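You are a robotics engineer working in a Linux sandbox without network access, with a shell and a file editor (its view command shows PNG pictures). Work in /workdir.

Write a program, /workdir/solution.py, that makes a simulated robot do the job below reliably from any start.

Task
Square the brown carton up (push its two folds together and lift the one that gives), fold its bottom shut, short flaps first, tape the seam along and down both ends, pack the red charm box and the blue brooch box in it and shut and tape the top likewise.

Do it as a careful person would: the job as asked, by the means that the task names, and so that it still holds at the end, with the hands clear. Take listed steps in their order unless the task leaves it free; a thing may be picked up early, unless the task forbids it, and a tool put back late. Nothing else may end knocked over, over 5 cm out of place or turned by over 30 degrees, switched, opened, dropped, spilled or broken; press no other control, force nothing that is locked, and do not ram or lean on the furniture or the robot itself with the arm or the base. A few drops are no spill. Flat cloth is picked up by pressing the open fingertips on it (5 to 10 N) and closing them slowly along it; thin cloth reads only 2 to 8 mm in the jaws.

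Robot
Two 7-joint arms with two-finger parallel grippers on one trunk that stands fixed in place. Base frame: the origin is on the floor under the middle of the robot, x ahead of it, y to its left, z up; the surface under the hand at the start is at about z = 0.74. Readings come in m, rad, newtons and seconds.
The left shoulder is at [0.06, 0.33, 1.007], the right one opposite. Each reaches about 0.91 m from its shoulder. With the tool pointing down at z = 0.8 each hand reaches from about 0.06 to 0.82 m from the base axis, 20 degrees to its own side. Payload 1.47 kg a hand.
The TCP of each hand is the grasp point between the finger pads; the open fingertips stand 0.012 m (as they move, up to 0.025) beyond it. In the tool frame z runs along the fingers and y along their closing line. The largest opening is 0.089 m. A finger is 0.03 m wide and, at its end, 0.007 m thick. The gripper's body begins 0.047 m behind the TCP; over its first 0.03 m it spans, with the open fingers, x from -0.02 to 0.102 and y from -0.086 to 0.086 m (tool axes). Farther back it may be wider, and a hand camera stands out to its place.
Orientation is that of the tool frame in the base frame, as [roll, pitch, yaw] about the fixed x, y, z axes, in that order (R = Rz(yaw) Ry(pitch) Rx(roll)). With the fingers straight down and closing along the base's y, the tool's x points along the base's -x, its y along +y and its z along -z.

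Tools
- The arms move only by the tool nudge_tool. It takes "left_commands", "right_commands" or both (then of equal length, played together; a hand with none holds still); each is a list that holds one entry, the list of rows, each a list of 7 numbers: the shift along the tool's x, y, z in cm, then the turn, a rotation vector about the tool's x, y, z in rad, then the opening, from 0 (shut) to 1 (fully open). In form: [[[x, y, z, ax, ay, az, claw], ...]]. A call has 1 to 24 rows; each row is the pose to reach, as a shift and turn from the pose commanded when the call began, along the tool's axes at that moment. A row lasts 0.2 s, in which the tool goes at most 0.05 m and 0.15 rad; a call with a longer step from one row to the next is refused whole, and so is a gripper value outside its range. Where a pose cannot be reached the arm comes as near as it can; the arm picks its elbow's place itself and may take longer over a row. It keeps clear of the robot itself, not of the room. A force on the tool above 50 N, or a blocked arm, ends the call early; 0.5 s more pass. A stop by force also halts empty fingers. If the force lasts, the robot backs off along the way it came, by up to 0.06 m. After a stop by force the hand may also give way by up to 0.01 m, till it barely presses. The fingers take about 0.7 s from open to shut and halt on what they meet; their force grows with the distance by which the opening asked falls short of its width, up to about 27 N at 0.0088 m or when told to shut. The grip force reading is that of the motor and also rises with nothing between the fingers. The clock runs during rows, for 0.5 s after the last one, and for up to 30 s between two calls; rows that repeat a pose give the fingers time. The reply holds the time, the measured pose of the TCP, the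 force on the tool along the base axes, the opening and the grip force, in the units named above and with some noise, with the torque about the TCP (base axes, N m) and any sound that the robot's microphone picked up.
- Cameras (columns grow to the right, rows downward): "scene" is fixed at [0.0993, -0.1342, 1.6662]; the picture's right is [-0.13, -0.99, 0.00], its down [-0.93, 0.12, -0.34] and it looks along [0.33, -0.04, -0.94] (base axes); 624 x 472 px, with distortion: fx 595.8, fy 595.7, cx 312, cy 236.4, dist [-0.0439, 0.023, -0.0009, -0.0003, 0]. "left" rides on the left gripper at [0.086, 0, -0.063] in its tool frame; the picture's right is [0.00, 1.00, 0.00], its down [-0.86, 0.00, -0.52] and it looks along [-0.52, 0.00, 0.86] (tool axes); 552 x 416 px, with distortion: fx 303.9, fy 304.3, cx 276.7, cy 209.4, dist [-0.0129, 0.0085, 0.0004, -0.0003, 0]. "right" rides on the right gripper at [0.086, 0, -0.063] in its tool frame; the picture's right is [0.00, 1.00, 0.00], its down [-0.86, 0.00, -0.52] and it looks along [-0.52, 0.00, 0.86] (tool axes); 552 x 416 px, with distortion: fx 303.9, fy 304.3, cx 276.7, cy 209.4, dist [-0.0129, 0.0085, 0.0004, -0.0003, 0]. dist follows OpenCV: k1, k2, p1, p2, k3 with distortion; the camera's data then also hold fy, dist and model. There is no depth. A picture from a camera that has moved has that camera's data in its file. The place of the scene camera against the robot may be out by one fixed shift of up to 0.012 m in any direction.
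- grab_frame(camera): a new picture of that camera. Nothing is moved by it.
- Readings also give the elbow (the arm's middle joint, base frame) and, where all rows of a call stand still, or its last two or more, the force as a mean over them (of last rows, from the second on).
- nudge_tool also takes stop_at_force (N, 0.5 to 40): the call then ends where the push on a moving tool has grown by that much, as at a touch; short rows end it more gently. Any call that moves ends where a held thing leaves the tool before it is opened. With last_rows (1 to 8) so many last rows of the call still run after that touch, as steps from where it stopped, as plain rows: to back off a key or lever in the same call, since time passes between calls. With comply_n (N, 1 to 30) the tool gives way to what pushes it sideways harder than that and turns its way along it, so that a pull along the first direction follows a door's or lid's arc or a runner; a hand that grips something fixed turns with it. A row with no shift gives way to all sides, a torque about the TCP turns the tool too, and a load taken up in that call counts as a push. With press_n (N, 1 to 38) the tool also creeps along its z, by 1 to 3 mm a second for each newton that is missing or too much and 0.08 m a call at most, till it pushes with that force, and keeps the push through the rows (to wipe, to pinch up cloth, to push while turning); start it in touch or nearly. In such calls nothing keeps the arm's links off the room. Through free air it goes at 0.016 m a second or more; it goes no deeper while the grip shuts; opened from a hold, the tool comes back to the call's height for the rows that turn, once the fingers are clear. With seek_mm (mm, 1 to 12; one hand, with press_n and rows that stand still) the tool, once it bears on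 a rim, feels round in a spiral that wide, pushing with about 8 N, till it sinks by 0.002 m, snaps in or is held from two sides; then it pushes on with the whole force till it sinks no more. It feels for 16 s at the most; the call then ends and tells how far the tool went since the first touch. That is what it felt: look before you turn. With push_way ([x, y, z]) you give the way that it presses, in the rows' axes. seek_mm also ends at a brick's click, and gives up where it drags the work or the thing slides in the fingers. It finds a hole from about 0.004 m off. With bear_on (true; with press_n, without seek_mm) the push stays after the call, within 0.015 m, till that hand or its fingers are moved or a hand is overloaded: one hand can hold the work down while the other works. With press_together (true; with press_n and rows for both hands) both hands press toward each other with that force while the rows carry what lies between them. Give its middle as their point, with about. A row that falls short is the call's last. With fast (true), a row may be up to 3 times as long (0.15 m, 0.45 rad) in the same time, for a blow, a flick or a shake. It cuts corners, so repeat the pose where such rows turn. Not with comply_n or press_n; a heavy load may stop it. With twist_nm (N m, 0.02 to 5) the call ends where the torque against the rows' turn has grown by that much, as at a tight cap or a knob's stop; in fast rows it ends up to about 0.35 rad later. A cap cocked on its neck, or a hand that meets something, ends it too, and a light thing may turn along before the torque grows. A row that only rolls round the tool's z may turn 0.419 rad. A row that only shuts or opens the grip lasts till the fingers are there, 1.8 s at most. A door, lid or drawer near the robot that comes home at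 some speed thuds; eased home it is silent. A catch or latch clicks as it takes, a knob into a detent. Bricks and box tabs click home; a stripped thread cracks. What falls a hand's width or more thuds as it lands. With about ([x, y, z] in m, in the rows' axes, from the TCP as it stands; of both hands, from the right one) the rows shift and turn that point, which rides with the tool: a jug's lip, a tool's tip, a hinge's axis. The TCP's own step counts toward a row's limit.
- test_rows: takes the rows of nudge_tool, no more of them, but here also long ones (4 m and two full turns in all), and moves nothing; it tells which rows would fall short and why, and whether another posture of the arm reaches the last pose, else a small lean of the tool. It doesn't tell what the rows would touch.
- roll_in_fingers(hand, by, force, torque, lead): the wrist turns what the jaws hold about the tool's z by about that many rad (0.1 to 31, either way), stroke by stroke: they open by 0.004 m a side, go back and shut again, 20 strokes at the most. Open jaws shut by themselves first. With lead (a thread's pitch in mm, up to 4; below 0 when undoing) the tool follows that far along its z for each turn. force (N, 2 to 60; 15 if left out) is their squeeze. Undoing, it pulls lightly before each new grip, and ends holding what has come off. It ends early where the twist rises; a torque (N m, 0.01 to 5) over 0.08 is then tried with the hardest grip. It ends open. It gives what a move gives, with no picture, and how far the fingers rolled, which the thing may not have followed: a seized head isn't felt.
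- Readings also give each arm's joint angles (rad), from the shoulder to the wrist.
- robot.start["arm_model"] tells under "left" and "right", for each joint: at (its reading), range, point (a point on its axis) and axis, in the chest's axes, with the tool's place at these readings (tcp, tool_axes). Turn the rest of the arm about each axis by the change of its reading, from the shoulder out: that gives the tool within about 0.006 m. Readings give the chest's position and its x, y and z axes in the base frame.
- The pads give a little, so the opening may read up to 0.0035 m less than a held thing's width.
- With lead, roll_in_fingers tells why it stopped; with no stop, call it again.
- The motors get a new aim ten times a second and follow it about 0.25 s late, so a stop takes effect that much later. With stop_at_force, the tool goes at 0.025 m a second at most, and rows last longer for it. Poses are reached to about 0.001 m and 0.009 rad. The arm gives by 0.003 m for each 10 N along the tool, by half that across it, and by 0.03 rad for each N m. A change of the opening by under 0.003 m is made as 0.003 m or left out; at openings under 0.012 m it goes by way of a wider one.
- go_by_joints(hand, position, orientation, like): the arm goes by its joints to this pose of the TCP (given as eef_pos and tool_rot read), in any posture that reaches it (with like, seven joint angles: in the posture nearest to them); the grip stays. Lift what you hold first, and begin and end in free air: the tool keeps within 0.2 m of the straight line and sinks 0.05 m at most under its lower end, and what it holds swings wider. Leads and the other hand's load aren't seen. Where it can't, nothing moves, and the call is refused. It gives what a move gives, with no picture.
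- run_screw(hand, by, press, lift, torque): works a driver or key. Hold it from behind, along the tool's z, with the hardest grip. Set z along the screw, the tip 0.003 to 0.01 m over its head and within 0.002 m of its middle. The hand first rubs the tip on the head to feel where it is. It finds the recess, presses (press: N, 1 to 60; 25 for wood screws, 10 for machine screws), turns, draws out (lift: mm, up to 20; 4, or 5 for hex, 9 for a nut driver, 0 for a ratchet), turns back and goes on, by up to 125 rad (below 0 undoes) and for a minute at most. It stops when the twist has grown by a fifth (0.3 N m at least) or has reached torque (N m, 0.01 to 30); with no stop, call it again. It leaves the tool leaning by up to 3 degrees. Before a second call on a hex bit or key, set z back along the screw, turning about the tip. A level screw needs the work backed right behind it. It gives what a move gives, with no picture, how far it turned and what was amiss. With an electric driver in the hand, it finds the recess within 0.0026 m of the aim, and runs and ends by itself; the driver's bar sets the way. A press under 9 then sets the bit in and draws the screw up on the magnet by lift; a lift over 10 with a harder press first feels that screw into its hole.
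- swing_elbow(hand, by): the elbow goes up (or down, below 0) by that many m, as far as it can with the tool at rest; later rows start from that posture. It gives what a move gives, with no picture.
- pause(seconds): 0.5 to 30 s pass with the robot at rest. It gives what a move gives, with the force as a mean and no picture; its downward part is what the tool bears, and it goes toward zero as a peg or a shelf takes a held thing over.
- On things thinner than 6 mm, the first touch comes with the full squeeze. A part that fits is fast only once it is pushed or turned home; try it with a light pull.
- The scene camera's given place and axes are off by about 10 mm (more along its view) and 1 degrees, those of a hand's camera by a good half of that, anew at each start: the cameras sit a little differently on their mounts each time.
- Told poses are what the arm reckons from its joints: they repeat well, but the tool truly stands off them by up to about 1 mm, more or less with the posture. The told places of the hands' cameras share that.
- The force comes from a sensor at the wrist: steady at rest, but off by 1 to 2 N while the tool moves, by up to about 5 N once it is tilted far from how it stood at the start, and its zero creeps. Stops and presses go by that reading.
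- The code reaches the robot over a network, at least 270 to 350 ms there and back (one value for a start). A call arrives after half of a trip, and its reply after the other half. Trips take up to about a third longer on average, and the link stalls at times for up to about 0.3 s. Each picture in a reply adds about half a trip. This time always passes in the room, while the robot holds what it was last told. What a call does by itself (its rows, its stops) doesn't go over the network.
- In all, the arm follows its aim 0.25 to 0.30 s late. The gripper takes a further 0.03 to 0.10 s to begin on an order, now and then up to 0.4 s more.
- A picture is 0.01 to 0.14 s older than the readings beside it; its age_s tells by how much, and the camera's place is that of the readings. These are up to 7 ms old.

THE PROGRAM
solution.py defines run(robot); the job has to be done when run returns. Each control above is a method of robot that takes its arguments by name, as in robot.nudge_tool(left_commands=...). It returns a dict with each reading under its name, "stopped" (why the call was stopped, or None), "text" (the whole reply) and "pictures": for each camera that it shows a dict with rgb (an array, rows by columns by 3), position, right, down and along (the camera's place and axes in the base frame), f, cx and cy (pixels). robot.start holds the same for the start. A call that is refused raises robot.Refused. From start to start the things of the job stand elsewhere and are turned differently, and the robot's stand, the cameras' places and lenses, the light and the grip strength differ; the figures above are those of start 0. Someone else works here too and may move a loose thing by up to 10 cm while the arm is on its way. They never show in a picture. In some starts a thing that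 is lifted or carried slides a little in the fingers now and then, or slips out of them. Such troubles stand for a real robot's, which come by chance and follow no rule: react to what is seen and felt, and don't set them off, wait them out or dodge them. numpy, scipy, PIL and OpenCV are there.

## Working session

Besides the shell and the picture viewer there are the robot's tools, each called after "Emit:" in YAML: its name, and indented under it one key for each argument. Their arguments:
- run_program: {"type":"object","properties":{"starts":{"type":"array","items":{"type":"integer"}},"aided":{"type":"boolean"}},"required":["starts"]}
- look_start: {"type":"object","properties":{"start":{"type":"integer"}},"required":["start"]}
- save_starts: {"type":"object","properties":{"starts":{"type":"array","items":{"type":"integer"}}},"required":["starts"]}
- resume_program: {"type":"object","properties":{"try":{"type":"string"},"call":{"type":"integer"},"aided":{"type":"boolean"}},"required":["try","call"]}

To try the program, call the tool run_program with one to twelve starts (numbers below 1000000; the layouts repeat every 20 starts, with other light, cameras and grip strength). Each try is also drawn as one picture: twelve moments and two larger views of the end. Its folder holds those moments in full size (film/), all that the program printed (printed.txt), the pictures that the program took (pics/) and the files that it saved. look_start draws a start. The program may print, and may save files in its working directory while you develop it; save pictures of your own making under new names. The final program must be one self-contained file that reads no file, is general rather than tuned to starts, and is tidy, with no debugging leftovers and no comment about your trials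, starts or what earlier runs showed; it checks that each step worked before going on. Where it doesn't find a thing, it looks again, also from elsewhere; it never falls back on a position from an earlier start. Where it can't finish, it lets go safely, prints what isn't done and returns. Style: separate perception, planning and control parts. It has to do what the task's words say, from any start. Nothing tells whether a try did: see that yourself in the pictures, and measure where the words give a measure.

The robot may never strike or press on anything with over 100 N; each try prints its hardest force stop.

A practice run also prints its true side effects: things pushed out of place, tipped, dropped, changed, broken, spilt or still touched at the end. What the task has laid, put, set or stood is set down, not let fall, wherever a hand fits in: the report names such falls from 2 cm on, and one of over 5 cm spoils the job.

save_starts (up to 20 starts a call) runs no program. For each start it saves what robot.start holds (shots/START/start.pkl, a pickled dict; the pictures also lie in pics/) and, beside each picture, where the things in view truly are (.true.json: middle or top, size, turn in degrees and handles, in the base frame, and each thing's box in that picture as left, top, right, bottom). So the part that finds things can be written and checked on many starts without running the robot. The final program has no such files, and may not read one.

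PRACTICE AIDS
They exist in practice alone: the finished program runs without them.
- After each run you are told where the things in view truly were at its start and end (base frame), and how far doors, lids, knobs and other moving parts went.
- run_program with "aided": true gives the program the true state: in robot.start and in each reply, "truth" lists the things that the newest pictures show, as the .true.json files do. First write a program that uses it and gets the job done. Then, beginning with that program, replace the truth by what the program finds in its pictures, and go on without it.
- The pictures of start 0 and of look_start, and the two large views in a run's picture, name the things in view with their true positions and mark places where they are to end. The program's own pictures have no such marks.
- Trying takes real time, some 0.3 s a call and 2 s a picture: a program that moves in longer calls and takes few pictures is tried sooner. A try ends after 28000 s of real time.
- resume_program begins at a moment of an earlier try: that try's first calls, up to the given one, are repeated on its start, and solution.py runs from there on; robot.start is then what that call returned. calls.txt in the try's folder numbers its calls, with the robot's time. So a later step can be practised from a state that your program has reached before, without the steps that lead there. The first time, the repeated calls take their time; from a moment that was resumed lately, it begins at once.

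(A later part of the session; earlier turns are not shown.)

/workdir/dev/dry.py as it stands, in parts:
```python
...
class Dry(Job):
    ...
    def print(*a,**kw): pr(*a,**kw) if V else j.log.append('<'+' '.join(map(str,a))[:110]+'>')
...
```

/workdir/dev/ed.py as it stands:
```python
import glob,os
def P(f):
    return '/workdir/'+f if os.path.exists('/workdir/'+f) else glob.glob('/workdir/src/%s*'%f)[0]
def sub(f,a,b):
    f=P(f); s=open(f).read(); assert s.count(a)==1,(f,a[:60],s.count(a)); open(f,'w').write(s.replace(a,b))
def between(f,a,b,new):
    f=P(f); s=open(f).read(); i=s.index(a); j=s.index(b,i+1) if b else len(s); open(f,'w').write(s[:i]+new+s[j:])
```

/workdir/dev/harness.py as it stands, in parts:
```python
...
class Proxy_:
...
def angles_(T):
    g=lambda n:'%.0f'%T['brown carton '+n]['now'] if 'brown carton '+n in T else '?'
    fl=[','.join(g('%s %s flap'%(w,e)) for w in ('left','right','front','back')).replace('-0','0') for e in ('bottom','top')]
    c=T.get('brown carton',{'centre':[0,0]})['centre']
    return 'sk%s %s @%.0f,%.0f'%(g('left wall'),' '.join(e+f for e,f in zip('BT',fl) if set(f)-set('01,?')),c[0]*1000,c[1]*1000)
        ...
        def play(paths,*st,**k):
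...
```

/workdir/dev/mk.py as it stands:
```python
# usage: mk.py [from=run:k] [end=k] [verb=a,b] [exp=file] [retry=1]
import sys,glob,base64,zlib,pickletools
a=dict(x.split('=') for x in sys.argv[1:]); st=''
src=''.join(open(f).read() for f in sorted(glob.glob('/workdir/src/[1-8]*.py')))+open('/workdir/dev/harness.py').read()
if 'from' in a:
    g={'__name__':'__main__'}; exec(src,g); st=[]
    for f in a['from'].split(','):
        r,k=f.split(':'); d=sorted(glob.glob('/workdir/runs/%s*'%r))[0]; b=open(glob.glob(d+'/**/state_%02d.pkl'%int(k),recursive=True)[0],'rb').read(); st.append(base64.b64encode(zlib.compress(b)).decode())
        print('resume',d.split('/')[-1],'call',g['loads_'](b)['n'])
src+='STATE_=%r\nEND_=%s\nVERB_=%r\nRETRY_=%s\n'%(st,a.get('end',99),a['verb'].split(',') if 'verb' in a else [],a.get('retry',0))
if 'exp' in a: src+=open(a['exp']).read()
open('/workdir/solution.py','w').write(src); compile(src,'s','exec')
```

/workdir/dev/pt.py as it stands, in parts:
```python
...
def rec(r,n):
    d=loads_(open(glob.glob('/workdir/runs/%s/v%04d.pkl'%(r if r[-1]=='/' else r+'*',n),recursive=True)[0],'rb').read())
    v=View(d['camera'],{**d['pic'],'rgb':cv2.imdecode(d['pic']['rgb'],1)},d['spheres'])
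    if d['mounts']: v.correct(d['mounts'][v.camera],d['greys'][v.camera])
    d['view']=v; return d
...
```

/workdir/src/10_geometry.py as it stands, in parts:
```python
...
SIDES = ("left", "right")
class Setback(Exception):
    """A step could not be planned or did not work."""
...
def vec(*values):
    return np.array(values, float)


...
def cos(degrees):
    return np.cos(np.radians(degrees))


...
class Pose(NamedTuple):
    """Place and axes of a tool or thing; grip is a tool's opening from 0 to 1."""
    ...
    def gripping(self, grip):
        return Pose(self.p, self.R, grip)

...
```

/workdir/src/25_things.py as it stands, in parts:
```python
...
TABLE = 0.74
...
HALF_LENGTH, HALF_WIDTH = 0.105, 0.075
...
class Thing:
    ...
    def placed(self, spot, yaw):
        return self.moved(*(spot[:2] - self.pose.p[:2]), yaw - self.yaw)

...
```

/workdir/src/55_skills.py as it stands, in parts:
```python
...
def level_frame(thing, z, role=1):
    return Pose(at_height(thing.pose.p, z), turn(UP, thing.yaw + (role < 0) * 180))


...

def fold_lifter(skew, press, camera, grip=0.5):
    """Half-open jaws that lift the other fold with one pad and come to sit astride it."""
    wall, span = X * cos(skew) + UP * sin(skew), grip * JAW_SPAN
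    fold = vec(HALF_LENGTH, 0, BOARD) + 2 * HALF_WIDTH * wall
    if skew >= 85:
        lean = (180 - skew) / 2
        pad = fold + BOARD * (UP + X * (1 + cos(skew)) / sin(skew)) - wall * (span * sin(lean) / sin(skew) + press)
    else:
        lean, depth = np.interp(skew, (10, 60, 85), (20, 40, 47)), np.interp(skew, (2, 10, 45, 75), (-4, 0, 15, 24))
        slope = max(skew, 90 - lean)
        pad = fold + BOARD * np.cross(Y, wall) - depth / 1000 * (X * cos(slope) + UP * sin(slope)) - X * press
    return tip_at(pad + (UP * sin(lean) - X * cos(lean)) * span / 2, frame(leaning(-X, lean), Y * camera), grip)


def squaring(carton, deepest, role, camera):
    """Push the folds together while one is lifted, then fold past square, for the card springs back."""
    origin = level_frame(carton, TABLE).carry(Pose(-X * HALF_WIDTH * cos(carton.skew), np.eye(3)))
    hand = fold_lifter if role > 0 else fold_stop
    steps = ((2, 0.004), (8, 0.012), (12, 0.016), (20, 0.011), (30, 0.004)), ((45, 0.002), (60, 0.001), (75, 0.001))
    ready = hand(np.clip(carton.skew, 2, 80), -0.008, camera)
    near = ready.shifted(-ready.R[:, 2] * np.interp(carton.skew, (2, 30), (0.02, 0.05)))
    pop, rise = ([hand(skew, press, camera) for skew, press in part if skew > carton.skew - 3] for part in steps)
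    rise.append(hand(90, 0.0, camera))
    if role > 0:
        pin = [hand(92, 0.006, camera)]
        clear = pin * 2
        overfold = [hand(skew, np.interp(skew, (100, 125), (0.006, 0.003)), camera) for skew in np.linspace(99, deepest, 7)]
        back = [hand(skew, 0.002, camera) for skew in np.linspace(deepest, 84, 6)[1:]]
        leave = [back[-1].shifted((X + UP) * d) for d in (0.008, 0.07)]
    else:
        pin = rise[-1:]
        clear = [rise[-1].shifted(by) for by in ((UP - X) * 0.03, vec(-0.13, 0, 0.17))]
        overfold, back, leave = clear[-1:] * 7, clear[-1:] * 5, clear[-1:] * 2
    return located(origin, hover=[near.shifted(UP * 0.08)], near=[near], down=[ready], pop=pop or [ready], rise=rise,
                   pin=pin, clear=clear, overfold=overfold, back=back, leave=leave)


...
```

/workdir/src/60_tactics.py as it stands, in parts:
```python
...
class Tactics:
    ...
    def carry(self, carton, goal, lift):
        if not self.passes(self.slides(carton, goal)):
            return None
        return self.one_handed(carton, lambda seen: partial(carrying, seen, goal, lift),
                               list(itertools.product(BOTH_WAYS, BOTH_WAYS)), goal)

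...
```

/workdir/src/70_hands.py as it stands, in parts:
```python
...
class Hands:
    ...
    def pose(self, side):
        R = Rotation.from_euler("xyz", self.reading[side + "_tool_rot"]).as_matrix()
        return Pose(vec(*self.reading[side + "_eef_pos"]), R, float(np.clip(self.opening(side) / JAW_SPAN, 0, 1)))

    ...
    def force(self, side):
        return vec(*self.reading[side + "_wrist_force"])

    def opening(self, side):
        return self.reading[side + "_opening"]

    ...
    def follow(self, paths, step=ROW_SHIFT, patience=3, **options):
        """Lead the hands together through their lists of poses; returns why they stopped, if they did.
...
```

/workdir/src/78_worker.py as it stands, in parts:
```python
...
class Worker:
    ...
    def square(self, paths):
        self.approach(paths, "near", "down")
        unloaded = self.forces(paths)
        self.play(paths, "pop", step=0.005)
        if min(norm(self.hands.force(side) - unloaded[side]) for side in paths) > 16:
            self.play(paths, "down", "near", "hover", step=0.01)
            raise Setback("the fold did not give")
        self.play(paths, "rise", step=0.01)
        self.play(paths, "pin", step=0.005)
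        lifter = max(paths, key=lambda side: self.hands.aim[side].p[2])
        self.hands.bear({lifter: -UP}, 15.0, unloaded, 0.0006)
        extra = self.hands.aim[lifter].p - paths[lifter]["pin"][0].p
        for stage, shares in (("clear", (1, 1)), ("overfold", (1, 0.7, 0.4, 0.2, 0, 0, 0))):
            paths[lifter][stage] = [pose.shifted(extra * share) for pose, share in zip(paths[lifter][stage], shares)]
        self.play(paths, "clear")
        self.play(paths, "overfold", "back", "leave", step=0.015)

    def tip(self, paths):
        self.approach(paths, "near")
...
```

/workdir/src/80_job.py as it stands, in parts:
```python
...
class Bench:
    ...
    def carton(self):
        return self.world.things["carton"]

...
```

View /workdir/runs/052_start15/film.png

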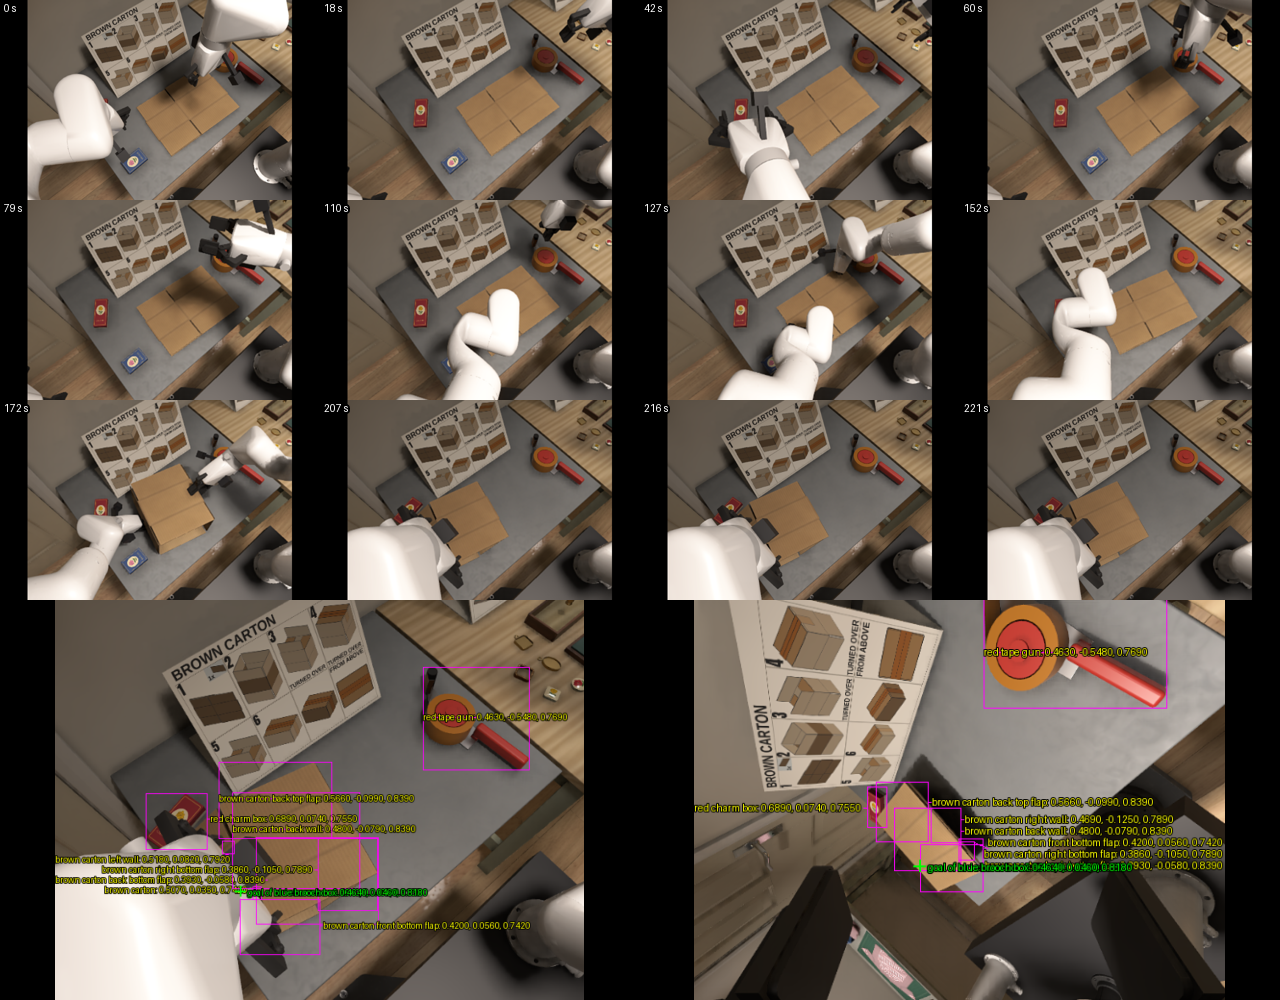

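```bash
cd /workdir && cat > dev/qq.py <<'E'
import sys,numpy as np
# qq.py run a b
r,a,b=sys.argv[1],int(sys.argv[2]),int(sys.argv[3])
for l in open('/workdir/runs/%s/q.txt'%r):
    w=l.split()
    if a<=int(w[0])<=b:
        x=np.array(w[2:],float); print(w[0],w[1][:5],'L F',x[7:10].round(1),'o%.1f'%(x[10]*1000),' R F',x[18:21].round(1),'o%.1f'%(x[21]*1000))
E
python3 dev/qq.py 052_start15 91 105; echo; python3 dev/qq.py 052_start6 69 81; echo; python3 dev/qq.py 052_start20 92 97;echo; python3 dev/qq.py 052_start19 97 103; grep -E "^(95|102) " runs/052_start15/odd.txt; sed -n '95,96p' runs/052_start15/calls.txt | cut -c1-300
```

```text
91 pause L F [0.  0.1 0. ] o0.0  R F [-0.2 -0.1  0.1] o44.6
92 nudge L F [3.5 8.7 3. ] o0.0  R F [ -2.8 -11.6   3.2] o46.5
93 nudge L F [ 0.7  1.6 -0.1] o0.0  R F [-0.9 -2.1  1.9] o44.9
94 nudge L F [ 1.   2.6 -1. ] o0.0  R F [-2.6 -2.8  8.6] o45.5
95 nudge L F [ 1.   0.1 -0.5] o0.0  R F [-1.3 -1.2  2.4] o45.9
96 nudge L F [ 1.   0.2 -0.5] o0.0  R F [-1.4 -1.2  2.7] o45.9
97 nudge L F [ 0.9 -0.2 -0.4] o0.0  R F [-0.9 -1.   3.2] o45.9
98 nudge L F [0.6 0.  0. ] o0.0  R F [-1.6 -1.2  3.7] o45.9
99 nudge L F [ 1.  -0.1 -0.6] o0.0  R F [-3.7 -0.3 11.5] o45.9
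100 nudge L F [0.3 0.8 0. ] o0.0  R F [-1.3 -1.6  2.9] o46.5
101 nudge L F [ 0.8  0.  -0.5] o0.0  R F [-4.  -0.1 13. ] o46.5
102 nudge L F [ 1.1 -0.4 -0.4] o0.0  R F [-0.3 -0.8  0.2] o44.6
103 nudge L F [ 1.2 -1.2 -0.5] o0.0  R F [ 0.1 -0.4  0.2] o44.6
104 nudge L F [ 0.9 -1.  -0.5] o0.0  R F [-0.2  0.3  0.2] o44.6
105 nudge L F [ 0.7 -0.9 -0.4] o0.0  R F [-0.2  0.3  0.3] o44.6

69 nudge L F [ 0.5  2.  -1.1] o0.0  R F [ 0.1 -3.8  0.7] o44.8
70 nudge L F [ 0.8  2.6 -0.5] o0.0  R F [-2.8 -4.6  7.8] o46.0
71 nudge L F [0.9 1.1 0.4] o0.0  R F [ 0.2 -3.5  1.5] o46.4
72 nudge L F [ 0.4  1.  -0.1] o0.0  R F [ 0.2 -3.6  3.3] o46.4
73 nudge L F [0.3 1.2 0.1] o0.0  R F [ 0.3 -3.6  3.2] o46.4
74 nudge L F [0.5 1.  0.3] o0.0  R F [-0.2 -3.3  3.1] o46.0
75 nudge L F [0.8 0.7 0. ] o0.0  R F [-2.1 -3.1  9.4] o46.4
76 nudge L F [ 0.5  1.3 -0.4] o0.0  R F [-3.4 -2.8 14.3] o47.7
77 nudge L F [0.6 0.4 0.3] o0.0  R F [ 0.2 -3.2  3.5] o46.4
78 nudge L F [ 0.4  0.  -0.1] o0.0  R F [ 0.1 -3.2  3.6] o46.4
79 nudge L F [ 0.6 -0.2  0.2] o0.0  R F [-0.1 -2.9  3.5] o46.4
80 nudge L F [ 0.   0.  -0.3] o0.0  R F [ 0.6 -3.1  3.1] o46.0
81 nudge L F [ 0.3  0.2 -0.2] o0.0  R F [ 0.2 -3.   3.5] o46.0

92 nudge L F [ 1.1  1.8 -0.5] o0.0  R F [ 0.  -1.5  1.1] o44.0
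93 nudge L F [ 0.4  2.3 -0.1] o0.0  R F [-2.8 -1.1 10.6] o45.2
94 nudge L F [ 0.4  2.4 -0.3] o0.0  R F [-4.9 -0.6 16.3] o46.0
95 nudge L F [ 0.  -0.2  0.3] o0.0  R F [-3.1  0.6 15.8] o46.0
96 nudge L F [0.3 0.  0.1] o0.0  R F [0.6 0.7 0.5] o42.8
97 nudge L F [0.  0.2 0.1] o0.0  R F [0.6 0.7 0.8] o42.8

97 nudge L F [0.1 2.3 5.4] o0.0  R F [-0.7 -2.1  1. ] o44.5
98 nudge L F [-0.5  4.3  6.8] o0.0  R F [-4.1 -4.2 10.4] o46.0
99 nudge L F [0.8 3.6 5.5] o0.0  R F [-5.5 -3.3 14.9] o46.3
100 nudge L F [0.3 0.2 0. ] o0.0  R F [-3.  -0.3 14. ] o47.3
101 nudge L F [0.4 0.7 0. ] o0.0  R F [ 0.5 -0.1  1.9] o44.5
102 nudge L F [0.2 0.6 0.2] o0.0  R F [0.  0.  0.6] o43.9
103 go_by L F [ 0.3  0.7 -0.5] o0.0  R F [0.1 0.1 0.5] o43.9
95 right joints allow a turn about the tool's z of: [3.665, -2.443]
102 left joints allow a turn about the tool's z of: [3.84, -3.665] | right joints allow a turn about the tool's z of: [3.665, -2.443]
95 174.8 s nudge_tool
96 176.7 s nudge_tool
```

```bash
cd /workdir && cat dev/pt.py | head -30; cat > /tmp/e1.py <<'E'
def EXP_(job,R):
    import builtins
    H=job.hands; H.aim={s:H.pose(s).gripping(g) for s,g in zip(SIDES,(0,0.5))}
    c=job.carton.placed(vec(CX,CY),CYAW)
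    origin=level_frame(c,TABLE).carry(Pose(-X*HALF_WIDTH*cos(c.skew),np.eye(3)))
    def go(pose):
        st=H.follow({'right':[pose]},0.01,0)
        return '%s%.0f/%.1f'%('*' if st else '',H.force('right')[2],H.opening('right')*1000)
    for name,g0,dg in (('base',.5,0),('tiny',.5,.002),('step',.5,.036),('wide',.8,0),('open',1.,0),('base',.5,0),('open',1.,0)):
        out=[go(origin.carry(fold_lifter(90,-0.001,1,g0)))]; g=g0
        for k,(sk,pr) in enumerate(((92,.006),(92,.007),(92,.008),(92,.009),(93,.010),(92,.009),(92,.010),(91,.004),(90,0),(90,-.004))):
            g=min(1,g+dg); out.append(go(origin.carry(fold_lifter(sk,pr,1,g))))
        builtins.print(name,*out,angles_(R.T))
E
python3 - <<'E'
import sys; sys.path.insert(0,'/workdir/dev')
from pt import *
c=rec('052_start15/',89)['world'].things['carton']
open('/tmp/e1.py','a').write('CX,CY,CYAW=%f,%f,%f\n'%(*c.pose.p[:2],c.yaw))
E
python3 dev/mk.py from=052_start15:1 exp=/tmp/e1.py
```

```text
exec(open('/workdir/dev/ld.py').read()); exec(open('/workdir/dev/harness.py').read().split('def run(robot)')[0])
def state(r,k): return loads_(open(glob.glob('/workdir/runs/%s/state_%02d.pkl'%(r if r[-1]=='/' else r+'*',k),recursive=True)[0],'rb').read())
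def rec(r,n):
    d=loads_(open(glob.glob('/workdir/runs/%s/v%04d.pkl'%(r if r[-1]=='/' else r+'*',n),recursive=True)[0],'rb').read())
    v=View(d['camera'],{**d['pic'],'rgb':cv2.imdecode(d['pic']['rgb'],1)},d['spheres'])
    if d['mounts']: v.correct(d['mounts'][v.camera],d['greys'][v.camera])
    d['view']=v; return d
def draw(v,*things,col=(0,255,0)):
    im=v.rgb.copy()
    for th in things:
        S=th.solids(); V=np.concatenate([s.vertices for s in S]); a,b,sh,n,c=outline(v,S)
        for p in v.project(V[a]*(1-sh)+V[b]*sh): cv2.circle(im,(int(p[0]+.5),int(p[1]+.5)),1,col,-1)
    return im
def ns(r): return [int(x[-8:-4]) for x in sorted(glob.glob('/workdir/runs/%s/v[0-9]*.pkl'%r))]
def lines(r,*keys): return [(int(l.split('#')[1].split()[0]),l.strip()) for l in open('/workdir/runs/'+r+'/log.txt') if '#' in l and all(k in l for k in keys)]
def runs(p): return [x.split('/')[-1]+'/' for x in sorted(glob.glob('/workdir/runs/%s*'%p))]
resume 052_start15 call 54Traceback (most recent call last):
  File "<stdin>", line 3, in <module>
  File "/workdir/dev/pt.py", line 4, in rec
    d=loads_(open(glob.glob('/workdir/runs/%s/v%04d.pkl'%(r if r[-1]=='/' else r+'*',n),recursive=True)[0],'rb').read())
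                  ~~~~~~~~~~~~~~~~~~~~~~~~~~~~~~~~~~~~~~~~~~~~~~~~~~~~~~~~~~~~~~~~~~~~~~~~~~~~~~~~~~~~~^^^
IndexError: list index out of range
```

Emit:
resume_program:
  try: "052_start15"
  call: 93
  aided: true

```text
start 15: the program crashed; ended at 172 s after 0 calls; force stops 0; side effects: carton right is still touched; carton left is still touched; picture: runs/053_start15/film.png
truly, at the start (base frame, m): brown carton middle [0.447, -0.182, 0.742], turned -95.0 degrees; red charm box middle [0.649, 0.037, 0.755], turned -127.0 degrees; brown carton inside top [0.403, -0.179, 0.818], turned -95.0 degrees; blue brooch box middle [0.405, 0.05, 0.757], turned 0.0 degrees; brown carton back wall middle [0.435, -0.332, 0.751], turned to 178.0 degrees (shut 90.0, open 0.0); brown carton back bottom flap middle [0.346, -0.324, 0.751], turned to 0.0 degrees (shut 90.0, open 0.0); brown carton left wall middle [0.45, -0.152, 0.748], turned to 2.0 degrees (shut 90.0, open 0.0); brown carton front bottom flap middle [0.359, -0.175, 0.742], turned to 0.0 degrees (shut 90.0, open 0.0); brown carton left bottom flap middle [0.365, -0.145, 0.748], turned to 0.0 degrees (shut 90.0, open 0.0); brown carton back top flap middle [0.523, -0.339, 0.751], turned to 0.0 degrees (shut 90.0, open 0.0); brown carton front top flap middle [0.536, -0.19, 0.742], turned to 0.0 degrees (shut 90.0, open 0.0); brown carton left top flap middle [0.535, -0.16, 0.748], turned to 0.0 degrees (shut 90.0, open 0.0); carton leaflet middle [0.757, -0.269, 0.873], turned -91.0 degrees; red tape gun middle [0.463, -0.548, 0.769], turned 4.0 degrees
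truly, at the end (base frame, m): brown carton middle [0.461, -0.172, 0.742], turned -104.0 degrees; red charm box middle [0.649, 0.037, 0.755], turned -127.0 degrees; blue brooch box middle [0.405, 0.05, 0.757], turned 0.0 degrees; brown carton left wall middle [0.487, -0.069, 0.819], turned to 89.6 degrees (shut 90.0, open 0.0); brown carton right wall middle [0.434, -0.276, 0.819], turned to 89.6 degrees (shut 90.0, open 0.0); brown carton left top flap middle [0.569, -0.09, 0.819], turned to 0.0 degrees (shut 90.0, open 0.0); brown carton left bottom flap middle [0.405, -0.048, 0.819], turned to 0.4 degrees (shut 90.0, open 0.0); brown carton back wall middle [0.461, -0.173, 0.895], turned to 90.4 degrees (shut 90.0, open 0.0); brown carton right bottom flap middle [0.352, -0.255, 0.818], turned to -0.0 degrees (shut 90.0, open 0.0); brown carton right top flap middle [0.516, -0.297, 0.818], turned to -0.1 degrees (shut 90.0, open 0.0); brown carton back bottom flap middle [0.375, -0.151, 0.895], turned to 0.0 degrees (shut 90.0, open 0.0); brown carton back top flap middle [0.547, -0.195, 0.895], turned to 0.5 degrees (shut 90.0, open 0.0); brown carton front top flap middle [0.547, -0.194, 0.742], turned to 0.0 degrees (shut 90.0, open 0.0); brown carton front bottom flap middle [0.375, -0.15, 0.742], turned to 0.0 degrees (shut 90.0, open 0.0); red tape gun middle [0.463, -0.548, 0.769], turned 4.0 degrees; carton leaflet middle [0.757, -0.269, 0.873], turned -91.0 degrees
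truly, parts that move: brown carton back wall turns from 90 (shut) to 0 (open) degrees: 178 at the start, 90.4 to 178 on the way, 90.4 at the end; brown carton back bottom flap turns from 90 (shut) to 0 (open) degrees: 0 at the start, 0 to 0 on the way, 0 at the end; brown carton left wall turns from 90 (shut) to 0 (open) degrees: 2 at the start, 2 to 89.6 on the way, 89.6 at the end; brown carton front bottom flap turns from 90 (shut) to 0 (open) degrees: 0 at the start, 0 to 0 on the way, 0 at the end; brown carton left bottom flap turns from 90 (shut) to 0 (open) degrees: 0 at the start, 0 to 0.4 on the way, 0.4 at the end; brown carton back top flap turns from 90 (shut) to 0 (open) degrees: 0 at the start, 0 to 0.5 on the way, 0.5 at the end; brown carton front top flap turns from 90 (shut) to 0 (open) degrees: 0 at the start, 0 to 0 on the way, 0 at the end; brown carton left top flap turns from 90 (shut) to 0 (open) degrees: 0 at the start, 0 to 0 on the way, 0 at the end
Traceback (most recent call last):
  File "solution.py", line 2643, in run
    if 'EXP_' in G_: return EXP_(job,R)
                            ~~~~^^^^^^^
  File "solution.py", line 2664, in EXP_
    c=job.carton.placed(vec(CX,CY),CYAW)
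                            ^^
NameError: name 'CX' is not defined. Did you mean: 'X'?
```

```bash
cd /workdir && echo 'CX,CY,CYAW=0.442,-0.244,-104.7' >> /tmp/e1.py; python3 dev/mk.py from=052_start15:1 exp=/tmp/e1.py
```

```text
resume 052_start15 call 54
```

Emit:
resume_program:
  try: "052_start15"
  call: 93
  aided: true

```text
start 15: the program ran to its end; ended at 265 s after 77 calls; force stops 0; side effects: carton right is still touched; carton left is still touched; picture: runs/054_start15/film.png
truly, at the start (base frame, m): brown carton middle [0.447, -0.182, 0.742], turned -95.0 degrees; red charm box middle [0.649, 0.037, 0.755], turned -127.0 degrees; brown carton inside top [0.403, -0.179, 0.818], turned -95.0 degrees; blue brooch box middle [0.405, 0.05, 0.757], turned 0.0 degrees; brown carton back wall middle [0.435, -0.332, 0.751], turned to 178.0 degrees (shut 90.0, open 0.0); brown carton back bottom flap middle [0.346, -0.324, 0.751], turned to 0.0 degrees (shut 90.0, open 0.0); brown carton left wall middle [0.45, -0.152, 0.748], turned to 2.0 degrees (shut 90.0, open 0.0); brown carton front bottom flap middle [0.359, -0.175, 0.742], turned to 0.0 degrees (shut 90.0, open 0.0); brown carton left bottom flap middle [0.365, -0.145, 0.748], turned to 0.0 degrees (shut 90.0, open 0.0); brown carton back top flap middle [0.523, -0.339, 0.751], turned to 0.0 degrees (shut 90.0, open 0.0); brown carton front top flap middle [0.536, -0.19, 0.742], turned to 0.0 degrees (shut 90.0, open 0.0); brown carton left top flap middle [0.535, -0.16, 0.748], turned to 0.0 degrees (shut 90.0, open 0.0); carton leaflet middle [0.757, -0.269, 0.873], turned -91.0 degrees; red tape gun middle [0.463, -0.548, 0.769], turned 4.0 degrees
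truly, at the end (base frame, m): brown carton middle [0.462, -0.168, 0.743], turned -104.0 degrees; red charm box middle [0.649, 0.037, 0.755], turned -127.0 degrees; blue brooch box middle [0.405, 0.05, 0.757], turned 0.0 degrees; brown carton left wall middle [0.488, -0.068, 0.819], turned to 86.3 degrees (shut 90.0, open 0.0); brown carton right wall middle [0.435, -0.275, 0.821], turned to 86.3 degrees (shut 90.0, open 0.0); brown carton back wall middle [0.461, -0.175, 0.897], turned to 93.7 degrees (shut 90.0, open 0.0); brown carton left top flap middle [0.57, -0.089, 0.819], turned to 0.0 degrees (shut 90.0, open 0.0); brown carton right bottom flap middle [0.353, -0.254, 0.821], turned to -0.0 degrees (shut 90.0, open 0.0); brown carton left bottom flap middle [0.405, -0.047, 0.819], turned to 0.4 degrees (shut 90.0, open 0.0); brown carton right top flap middle [0.517, -0.296, 0.821], turned to -0.1 degrees (shut 90.0, open 0.0); brown carton back bottom flap middle [0.374, -0.153, 0.897], turned to 0.0 degrees (shut 90.0, open 0.0); brown carton back top flap middle [0.547, -0.197, 0.896], turned to 0.5 degrees (shut 90.0, open 0.0); brown carton front top flap middle [0.548, -0.19, 0.743], turned to 0.1 degrees (shut 90.0, open 0.0); brown carton front bottom flap middle [0.376, -0.146, 0.743], turned to 0.0 degrees (shut 90.0, open 0.0); red tape gun middle [0.463, -0.548, 0.769], turned 4.0 degrees; carton leaflet middle [0.757, -0.269, 0.873], turned -91.0 degrees
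truly, parts that move: brown carton back wall turns from 90 (shut) to 0 (open) degrees: 178 at the start, 85 to 178 on the way, 93.7 at the end; brown carton back bottom flap turns from 90 (shut) to 0 (open) degrees: 0 at the start, 0 to 0 on the way, 0 at the end; brown carton left wall turns from 90 (shut) to 0 (open) degrees: 2 at the start, 2 to 95 on the way, 86.3 at the end; brown carton front bottom flap turns from 90 (shut) to 0 (open) degrees: 0 at the start, 0 to 0 on the way, 0 at the end; brown carton left bottom flap turns from 90 (shut) to 0 (open) degrees: 0 at the start, 0 to 0.4 on the way, 0.4 at the end; brown carton back top flap turns from 90 (shut) to 0 (open) degrees: 0 at the start, 0 to 0.5 on the way, 0.5 at the end; brown carton front top flap turns from 90 (shut) to 0 (open) degrees: 0 at the start, 0 to 0.1 on the way, 0.1 at the end; brown carton left top flap turns from 90 (shut) to 0 (open) degrees: 0 at the start, 0 to 0 on the way, 0 at the end
base 1/44.9 9/45.5 12/45.9 12/45.9 13/46.5 16/46.9 14/46.5 16/46.9 5/45.5 1/45.2 *0/44.6 sk90  @460,-172
tiny 1/44.9 9/45.5 10/45.9 12/45.9 *2/45.5 *3/45.5 17/46.9 18/47.2 9/45.5 4/44.9 0/44.6 sk88  @461,-168
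step 1/44.6 11/49.2 14/50.2 14/56.1 18/56.8 16/63.4 18/63.7 16/69.6 6/71.9 2/73.3 1/76.9 sk87  @462,-167
wide 1/71.9 11/73.6 13/73.9 15/73.9 15/74.2 16/74.9 15/74.2 17/74.2 5/73.6 1/72.3 1/71.3 sk87  @462,-168
open 2/88.8 14/89.8 16/89.8 18/90.1 21/90.1 23/90.1 20/89.8 23/90.1 9/89.8 1/89.1 0/88.8 sk86  @462,-168
base 10/66.3 10/69.3 10/70.0 11/70.0 10/70.0 10/71.3 10/69.6 10/69.6 8/67.7 7/65.3 8/62.7 sk59  @468,-155
open 2/88.8 14/89.8 17/89.8 19/90.1 20/90.1 24/90.1 20/90.1 23/90.1 8/89.8 3/89.1 0/88.8 sk86  @462,-168
```

```bash
cd /workdir && python3 - <<'E'
import sys; sys.path.insert(0,'dev')
from ed import *
sub('55','''def fold_lifter(skew, press, camera, grip=0.5):
    """Half-open jaws that lift the other fold with one pad and come to sit astride it."""
    wall, span''','''def fold_lifter(skew, press, camera):
    """Jaws that lift the other fold with one pad, and open wide to sit astride it."""
    grip = np.interp(skew, (30, 75), (0.5, 1.0))
    wall, span''')
sub('55','np.interp(skew, (2, 10, 45, 75), (-4, 0, 15, 24))','np.interp(skew, (2, 10, 45, 75), (-4, 0, 15, 36))')
sub('55','np.linspace(deepest, 84, 6)[1:]','np.linspace(deepest, 86, 6)[1:]')
sub('55','for d in (0.008, 0.07)]','for d in (0.008, 0.085)]')
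sub('78','''        self.play(paths, "clear")
''','''        self.play(paths, "clear")
        if (self.hands.force(lifter) - unloaded[lifter])[2] < 6:
            raise Setback("the fold slipped from under the hand")
''')
E
python3 dev/mk.py from=052_start15:1,052_start6:1,052_start20:1 end=2 'verb=overfold*,clear,pin,rise,back,leave'
```

```text
resume 052_start15 call 54
resume 052_start6 call 55
resume 052_start20 call 52
```

Emit:
resume_program:
  try: "052_start15"
  call: 54
  aided: true

```text
start 15: the program ran to its end; ended at 180 s after 55 calls; force stops 0; side effects: none; picture: runs/055_start15/film.png
truly, at the start (base frame, m): brown carton middle [0.447, -0.182, 0.742], turned -95.0 degrees; red charm box middle [0.649, 0.037, 0.755], turned -127.0 degrees; brown carton inside top [0.403, -0.179, 0.818], turned -95.0 degrees; blue brooch box middle [0.405, 0.05, 0.757], turned 0.0 degrees; brown carton back wall middle [0.435, -0.332, 0.751], turned to 178.0 degrees (shut 90.0, open 0.0); brown carton back bottom flap middle [0.346, -0.324, 0.751], turned to 0.0 degrees (shut 90.0, open 0.0); brown carton left wall middle [0.45, -0.152, 0.748], turned to 2.0 degrees (shut 90.0, open 0.0); brown carton front bottom flap middle [0.359, -0.175, 0.742], turned to 0.0 degrees (shut 90.0, open 0.0); brown carton left bottom flap middle [0.365, -0.145, 0.748], turned to 0.0 degrees (shut 90.0, open 0.0); brown carton back top flap middle [0.523, -0.339, 0.751], turned to 0.0 degrees (shut 90.0, open 0.0); brown carton front top flap middle [0.536, -0.19, 0.742], turned to 0.0 degrees (shut 90.0, open 0.0); brown carton left top flap middle [0.535, -0.16, 0.748], turned to 0.0 degrees (shut 90.0, open 0.0); carton leaflet middle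 [0.757, -0.269, 0.873], turned -91.0 degrees; red tape gun middle [0.463, -0.548, 0.769], turned 4.0 degrees
truly, at the end (base frame, m): brown carton middle [0.447, -0.182, 0.742], turned -95.0 degrees; red charm box middle [0.649, 0.037, 0.755], turned -127.0 degrees; brown carton inside top [0.403, -0.179, 0.818], turned -95.0 degrees; blue brooch box middle [0.405, 0.05, 0.757], turned 0.0 degrees; red tape gun middle [0.463, -0.548, 0.769], turned 4.0 degrees
truly, parts that move: brown carton back wall turns from 90 (shut) to 0 (open) degrees: 178 at the start, 178 to 178 on the way, 178 at the end; brown carton back bottom flap turns from 90 (shut) to 0 (open) degrees: 0 at the start, 0 to 0 on the way, 0 at the end; brown carton left wall turns from 90 (shut) to 0 (open) degrees: 2 at the start, 2 to 2 on the way, 2 at the end; brown carton front bottom flap turns from 90 (shut) to 0 (open) degrees: 0 at the start, 0 to 0 on the way, 0 at the end; brown carton left bottom flap turns from 90 (shut) to 0 (open) degrees: 0 at the start, 0 to 0 on the way, 0 at the end; brown carton back top flap turns from 90 (shut) to 0 (open) degrees: 0 at the start, 0 to 0 on the way, 0 at the end; brown carton front top flap turns from 90 (shut) to 0 (open) degrees: 0 at the start, 0 to 0 on the way, 0 at the end; brown carton left top flap turns from 90 (shut) to 0 (open) degrees: 0 at the start, 0 to 0 on the way, 0 at the end
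FAIL #107 Setback('the carton was not found')
end #107 t=178 real 106
```

```bash
cd /workdir && cut -c1-150 runs/055_start15/log.txt | tail -22
```

```text
[1] square the carton up #52 t=88 real 0 cpu 0
   #66 see 445,-280,-95 sk2  s0.55 err 5,-24,-0/0.1 | sk2  @447,-182
   #66 see red box s0.29 err -13,-39,0/3.1
   #66 see blue box s0.30 err 2,-53,0/0.7
   #66 see tape gun s0.68 err 10,-21,0/0.9
   #107 see 445,-263,-95 sk2  s0.39 err 4,-7,-0/0.4 | sk2  @447,-182
   #107 see red box s0.51 err 1,1,0/0.2
   #107 see blue box s0.50 err -2,-2,0/0.2
   #107 see tape gun s0.51 err 5,-21,0/0.9
FAIL #107 Setback('the carton was not found')
end #107 t=178 real 106
```

```bash
cd /workdir && python3 dev/mk.py from=052_start15:1 end=2 'verb=overfold*,clear,pin,rise,back,leave'
```

```text
resume 052_start15 call 54
```

Emit:
resume_program:
  try: "052_start15"
  call: 54
  aided: true

```text
start 15: the program ran to its end; ended at 201 s after 60 calls; force stops 0; side effects: none; picture: runs/056_start15/film.png
truly, at the start (base frame, m): brown carton middle [0.447, -0.182, 0.742], turned -95.0 degrees; red charm box middle [0.649, 0.037, 0.755], turned -127.0 degrees; brown carton inside top [0.403, -0.179, 0.818], turned -95.0 degrees; blue brooch box middle [0.405, 0.05, 0.757], turned 0.0 degrees; brown carton back wall middle [0.435, -0.332, 0.751], turned to 178.0 degrees (shut 90.0, open 0.0); brown carton back bottom flap middle [0.346, -0.324, 0.751], turned to 0.0 degrees (shut 90.0, open 0.0); brown carton left wall middle [0.45, -0.152, 0.748], turned to 2.0 degrees (shut 90.0, open 0.0); brown carton front bottom flap middle [0.359, -0.175, 0.742], turned to 0.0 degrees (shut 90.0, open 0.0); brown carton left bottom flap middle [0.365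, -0.145, 0.748], turned to 0.0 degrees (shut 90.0, open 0.0); brown carton back top flap middle [0.523, -0.339, 0.751], turned to 0.0 degrees (shut 90.0, open 0.0); brown carton front top flap middle [0.536, -0.19, 0.742], turned to 0.0 degrees (shut 90.0, open 0.0); brown carton left top flap middle [0.535, -0.16, 0.748], turned to 0.0 degrees (shut 90.0, open 0.0); carton leaflet middle [0.757, -0.269, 0.873], turned -91.0 degrees; red tape gun middle [0.463, -0.548, 0.769], turned 4.0 degrees
truly, at the end (base frame, m): brown carton middle [0.459, -0.172, 0.742], turned -105.0 degrees; red charm box middle [0.649, 0.037, 0.755], turned -127.0 degrees; blue brooch box middle [0.405, 0.05, 0.757], turned 0.0 degrees; brown carton back bottom flap middle [0.37, -0.161, 0.895], turned to 0.0 degrees (shut 90.0, open 0.0); brown carton left bottom flap middle [0.402, -0.053, 0.819], turned to 0.4 degrees (shut 90.0, open 0.0); brown carton back wall middle [0.456, -0.184, 0.895], turned to 94.6 degrees (shut 90.0, open 0.0); brown carton left wall middle [0.485, -0.075, 0.819], turned to 85.4 degrees (shut 90.0, open 0.0); brown carton back top flap middle [0.542, -0.206, 0.895], turned to 0.5 degrees (shut 90.0, open 0.0); red tape gun middle [0.463, -0.548, 0.769], turned 4.0 degrees; brown carton left top flap middle [0.567, -0.096, 0.819], turned to 0.0 degrees (shut 90.0, open 0.0)
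truly, parts that move: brown carton back wall turns from 90 (shut) to 0 (open) degrees: 178 at the start, 45 to 178 on the way, 94.6 at the end; brown carton back bottom flap turns from 90 (shut) to 0 (open) degrees: 0 at the start, 0 to 0 on the way, 0 at the end; brown carton left wall turns from 90 (shut) to 0 (open) degrees: 2 at the start, 2 to 135 on the way, 85.4 at the end; brown carton front bottom flap turns from 90 (shut) to 0 (open) degrees: 0 at the start, 0 to 0 on the way, 0 at the end; brown carton left bottom flap turns from 90 (shut) to 0 (open) degrees: 0 at the start, 0 to 0.4 on the way, 0.4 at the end; brown carton back top flap turns from 90 (shut) to 0 (open) degrees: 0 at the start, 0 to 0.5 on the way, 0.5 at the end; brown carton front top flap turns from 90 (shut) to 0 (open) degrees: 0 at the start, 0 to 0 on the way, 0 at the end; brown carton left top flap turns from 90 (shut) to 0 (open) degrees: 0 at the start, 0 to 0 on the way, 0 at the end
end #114 t=200 real 178
```

```bash
cd /workdir && cut -c1-150 runs/056_start15/log.txt | tail -19; sed -n '/^\[15\]/,/^\[16\]/p' runs/052_start19/log.txt | cut -c1-130 | head -40
```

```text
     #73 leave l F[-0.2  0.  -0.2] e[-0. -0. -0.] o0.0 r F[-0.1  0.   0. ] e[-1.  0. -0.] o0.0 sk2  @460,-170
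   #80 see 441,-245,-105 sk2  s0.98 err 0,-2,-0/-0.1 | sk2  @460,-170
   #89 at carton cost 0.53 {'l': (-1, 1), 'r': (1, 1)} err 0,-2,-0/0.1 
     #93 rise l F[ 1.3  3.9 -1.5] e[ 0.  2. -1.] o0.0 r F[-2.5 -3.6  9. ] e[ 1. -2.  4.] o86.8 sk92  @461,-170
     #94 pin l F[ 2.1  5.3 -2.4] e[ 1.  4. -1.] o0.0 r F[-7.4 -5.2 20.8] e[ 1. -2.  9.] o87.1 sk93  @461,-171
     #95 bear r 13.8/15.0 in 1 by -3 o87.1 
     #96 clear l F[ 0.8 -1.1 -0.5] e[-0.  1.  0.] o0.0 r F[-1.9 -1.8 13. ] e[ 2. -0.  6.] o87.1 sk94  @462,-171
     #97 overfold. l F[ 0.8 -1.3 -0.5] e[-0.  0. -0.] o0.0 r F[ 1.  -1.1  9.3] e[2. 0. 5.] o87.1 sk100  @462,-170
     #98 overfold. l F[ 0.6 -1.2 -0.6] e[-0.  0. -0.] o0.0 r F[0.2 0.2 8.3] e[2. 1. 5.] o87.4 sk107  @462,-170
     #99 overfold. l F[ 0.7 -1.3 -0.6] e[-0.  0. -0.] o0.0 r F[1.9 0.8 7.7] e[2. 1. 5.] o88.1 sk113  @462,-170
     #100 overfold. l F[ 0.5 -1.3 -0.4] e[-0.  0. -0.] o0.0 r F[ 1.6 -0.2  3. ] e[1. 1. 2.] o88.8 sk120  @461,-170
     #101 overfold. l F[ 0.7 -1.2 -0.5] e[-0.  0. -0.] o0.0 r F[-0.5  1.5  3.6] e[0. 2. 1.] o89.1 sk128  @460,-170
     #102 overfold. l F[ 0.6 -1.1 -0.4] e[-0.  0. -0.] o0.0 r F[-1.1 -1.2  3.5] e[-1.  1.  1.] o88.8 sk135  @459,-171
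     #103 overfold. l F[ 0.6 -1.2 -0.4] e[-1.  0. -0.] o0.0 r F[-6.5 -5.5 24.5] e[ 4. -1. 13.] o90.4 sk135  @465,-166
   #104 nudge_tool stopped in row 3 (right hand): the held thing left the tool; the comma
     #105 back l F[ 0.9 -1.1 -0.5] e[-0.  0. -0.] o0.0 r F[-0.8  0.5  3.1] e[-0. -0.  1.] o88.8 sk90  @459,-172
     #106 leave l F[ 0.8 -1.1 -0.5] e[-0.  0. -0.] o0.0 r F[-0.3  0.3  0.4] e[ 0. -0.  1.] o88.8 sk85  @459,-172
   #114 see 458,-181,-104 sk85  s0.97 err 0,-3,-0/0.7 | sk85  @459,-172
end #114 t=200 real 178
[15] tape the top #527 t=1044 real 1458 cpu 76
   #543 held tape gun s0.61 d [ 1.  0. -7.] [-0.   1.2 -0. ] err -0,1,0/-14.4
     #549 bear l 10.5/12.0 in 3 by 4 o61.1 
     #553 bear r 5.3/5.8 in 0 by 0 o22.1 rip1
     #554 bear r 5.4/5.8 in 0 by 0 o22.4 rip2
     #555 bear r 4.9/5.8 in 0 by 0 o22.4 rip3
     #557 bear r 7.1/8.0 in 0 by 0 o22.1 rip1
     #558 bear r 7.1/8.0 in 0 by 0 o22.1 rip3
     #565 bear r 6.9/8.0 in 0 by 0 o22.1 rip2
     #568 bear r 7.5/8.0 in 2 by 1 o22.1 rip5
     #571 bear r 8.0/8.0 in 2 by 2 o22.1 rip7
     #580 bear l 10.5/12.0 in 2 by 7 o0.0 
     #587 bear r 8.0/5.8 in 4 by 1 o22.4 rip1
     #589 bear r 5.0/5.8 in 1 by -2 o22.4 rip2
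   #590 nudge_tool  heard: rip, snap, rip
     #590 bear r 5.7/5.8 in 0 by 0 o22.4 rip4
   #591 nudge_tool  heard: snap
   #602 see 410,-164,-137 sk87 90,90,48,48 s0.87 err -1,-0,2/-0.1 | sk87 B90,90,90,90 T90,90,90,90 @465,-218
Could not tape the top yet: the tape does not cover the seam and both ends
   #605 see 410,-164,-137 sk87 90,90,48,48 s0.87 err -0,-0,2/-0.2 | sk87 B90,90,90,90 T90,90,90,90 @465,-218
   #617 held tape gun s0.63 d [ 5.  0. -8.] [-0.   1.4  0. ] err -0,1,-1/-15.1
     #622 bear l 11.0/12.0 in 2 by 5 o61.1 
     #626 bear r 5.1/5.8 in 0 by 0 o22.1 rip1
     #627 bear r 4.9/5.8 in 0 by 0 o22.1 rip2
     #629 bear r 5.6/5.8 in 1 by 2 o22.1 rip3
     #632 bear r 8.2/8.0 in 1 by 1 o22.1 rip1
     #633 bear r 8.2/8.0 in 0 by 0 o22.1 rip3
     #640 bear r 8.8/8.0 in 0 by 0 o22.1 rip2
     #642 bear r 9.0/8.0 in 1 by 2 o22.1 rip5
     #644 bear r 8.6/8.0 in 1 by 1 o22.1 rip7
     #654 bear l 11.8/12.0 in 3 by 8 o0.0 
     #658 bear r 5.2/5.8 in 1 by -1 o22.4 rip1
     #659 bear r 6.2/5.8 in 0 by 0 o22.4 rip2
   #660 nudge_tool  heard: rip, snap, rip
     #660 bear r 6.6/5.8 in 0 by 0 o22.4 rip4
   #661 nudge_tool  heard: snap
   #672 see 412,-166,-138 sk87 90,90,90,89 s0.85 err 0,0,2/-0.1 | sk87 B90,90,90,90 T90,90,90,90 @465,-221
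   #672 tape 1 ???
   #677 tape -1 ???
   #683 tape 0 yyyyyyyyyy
```

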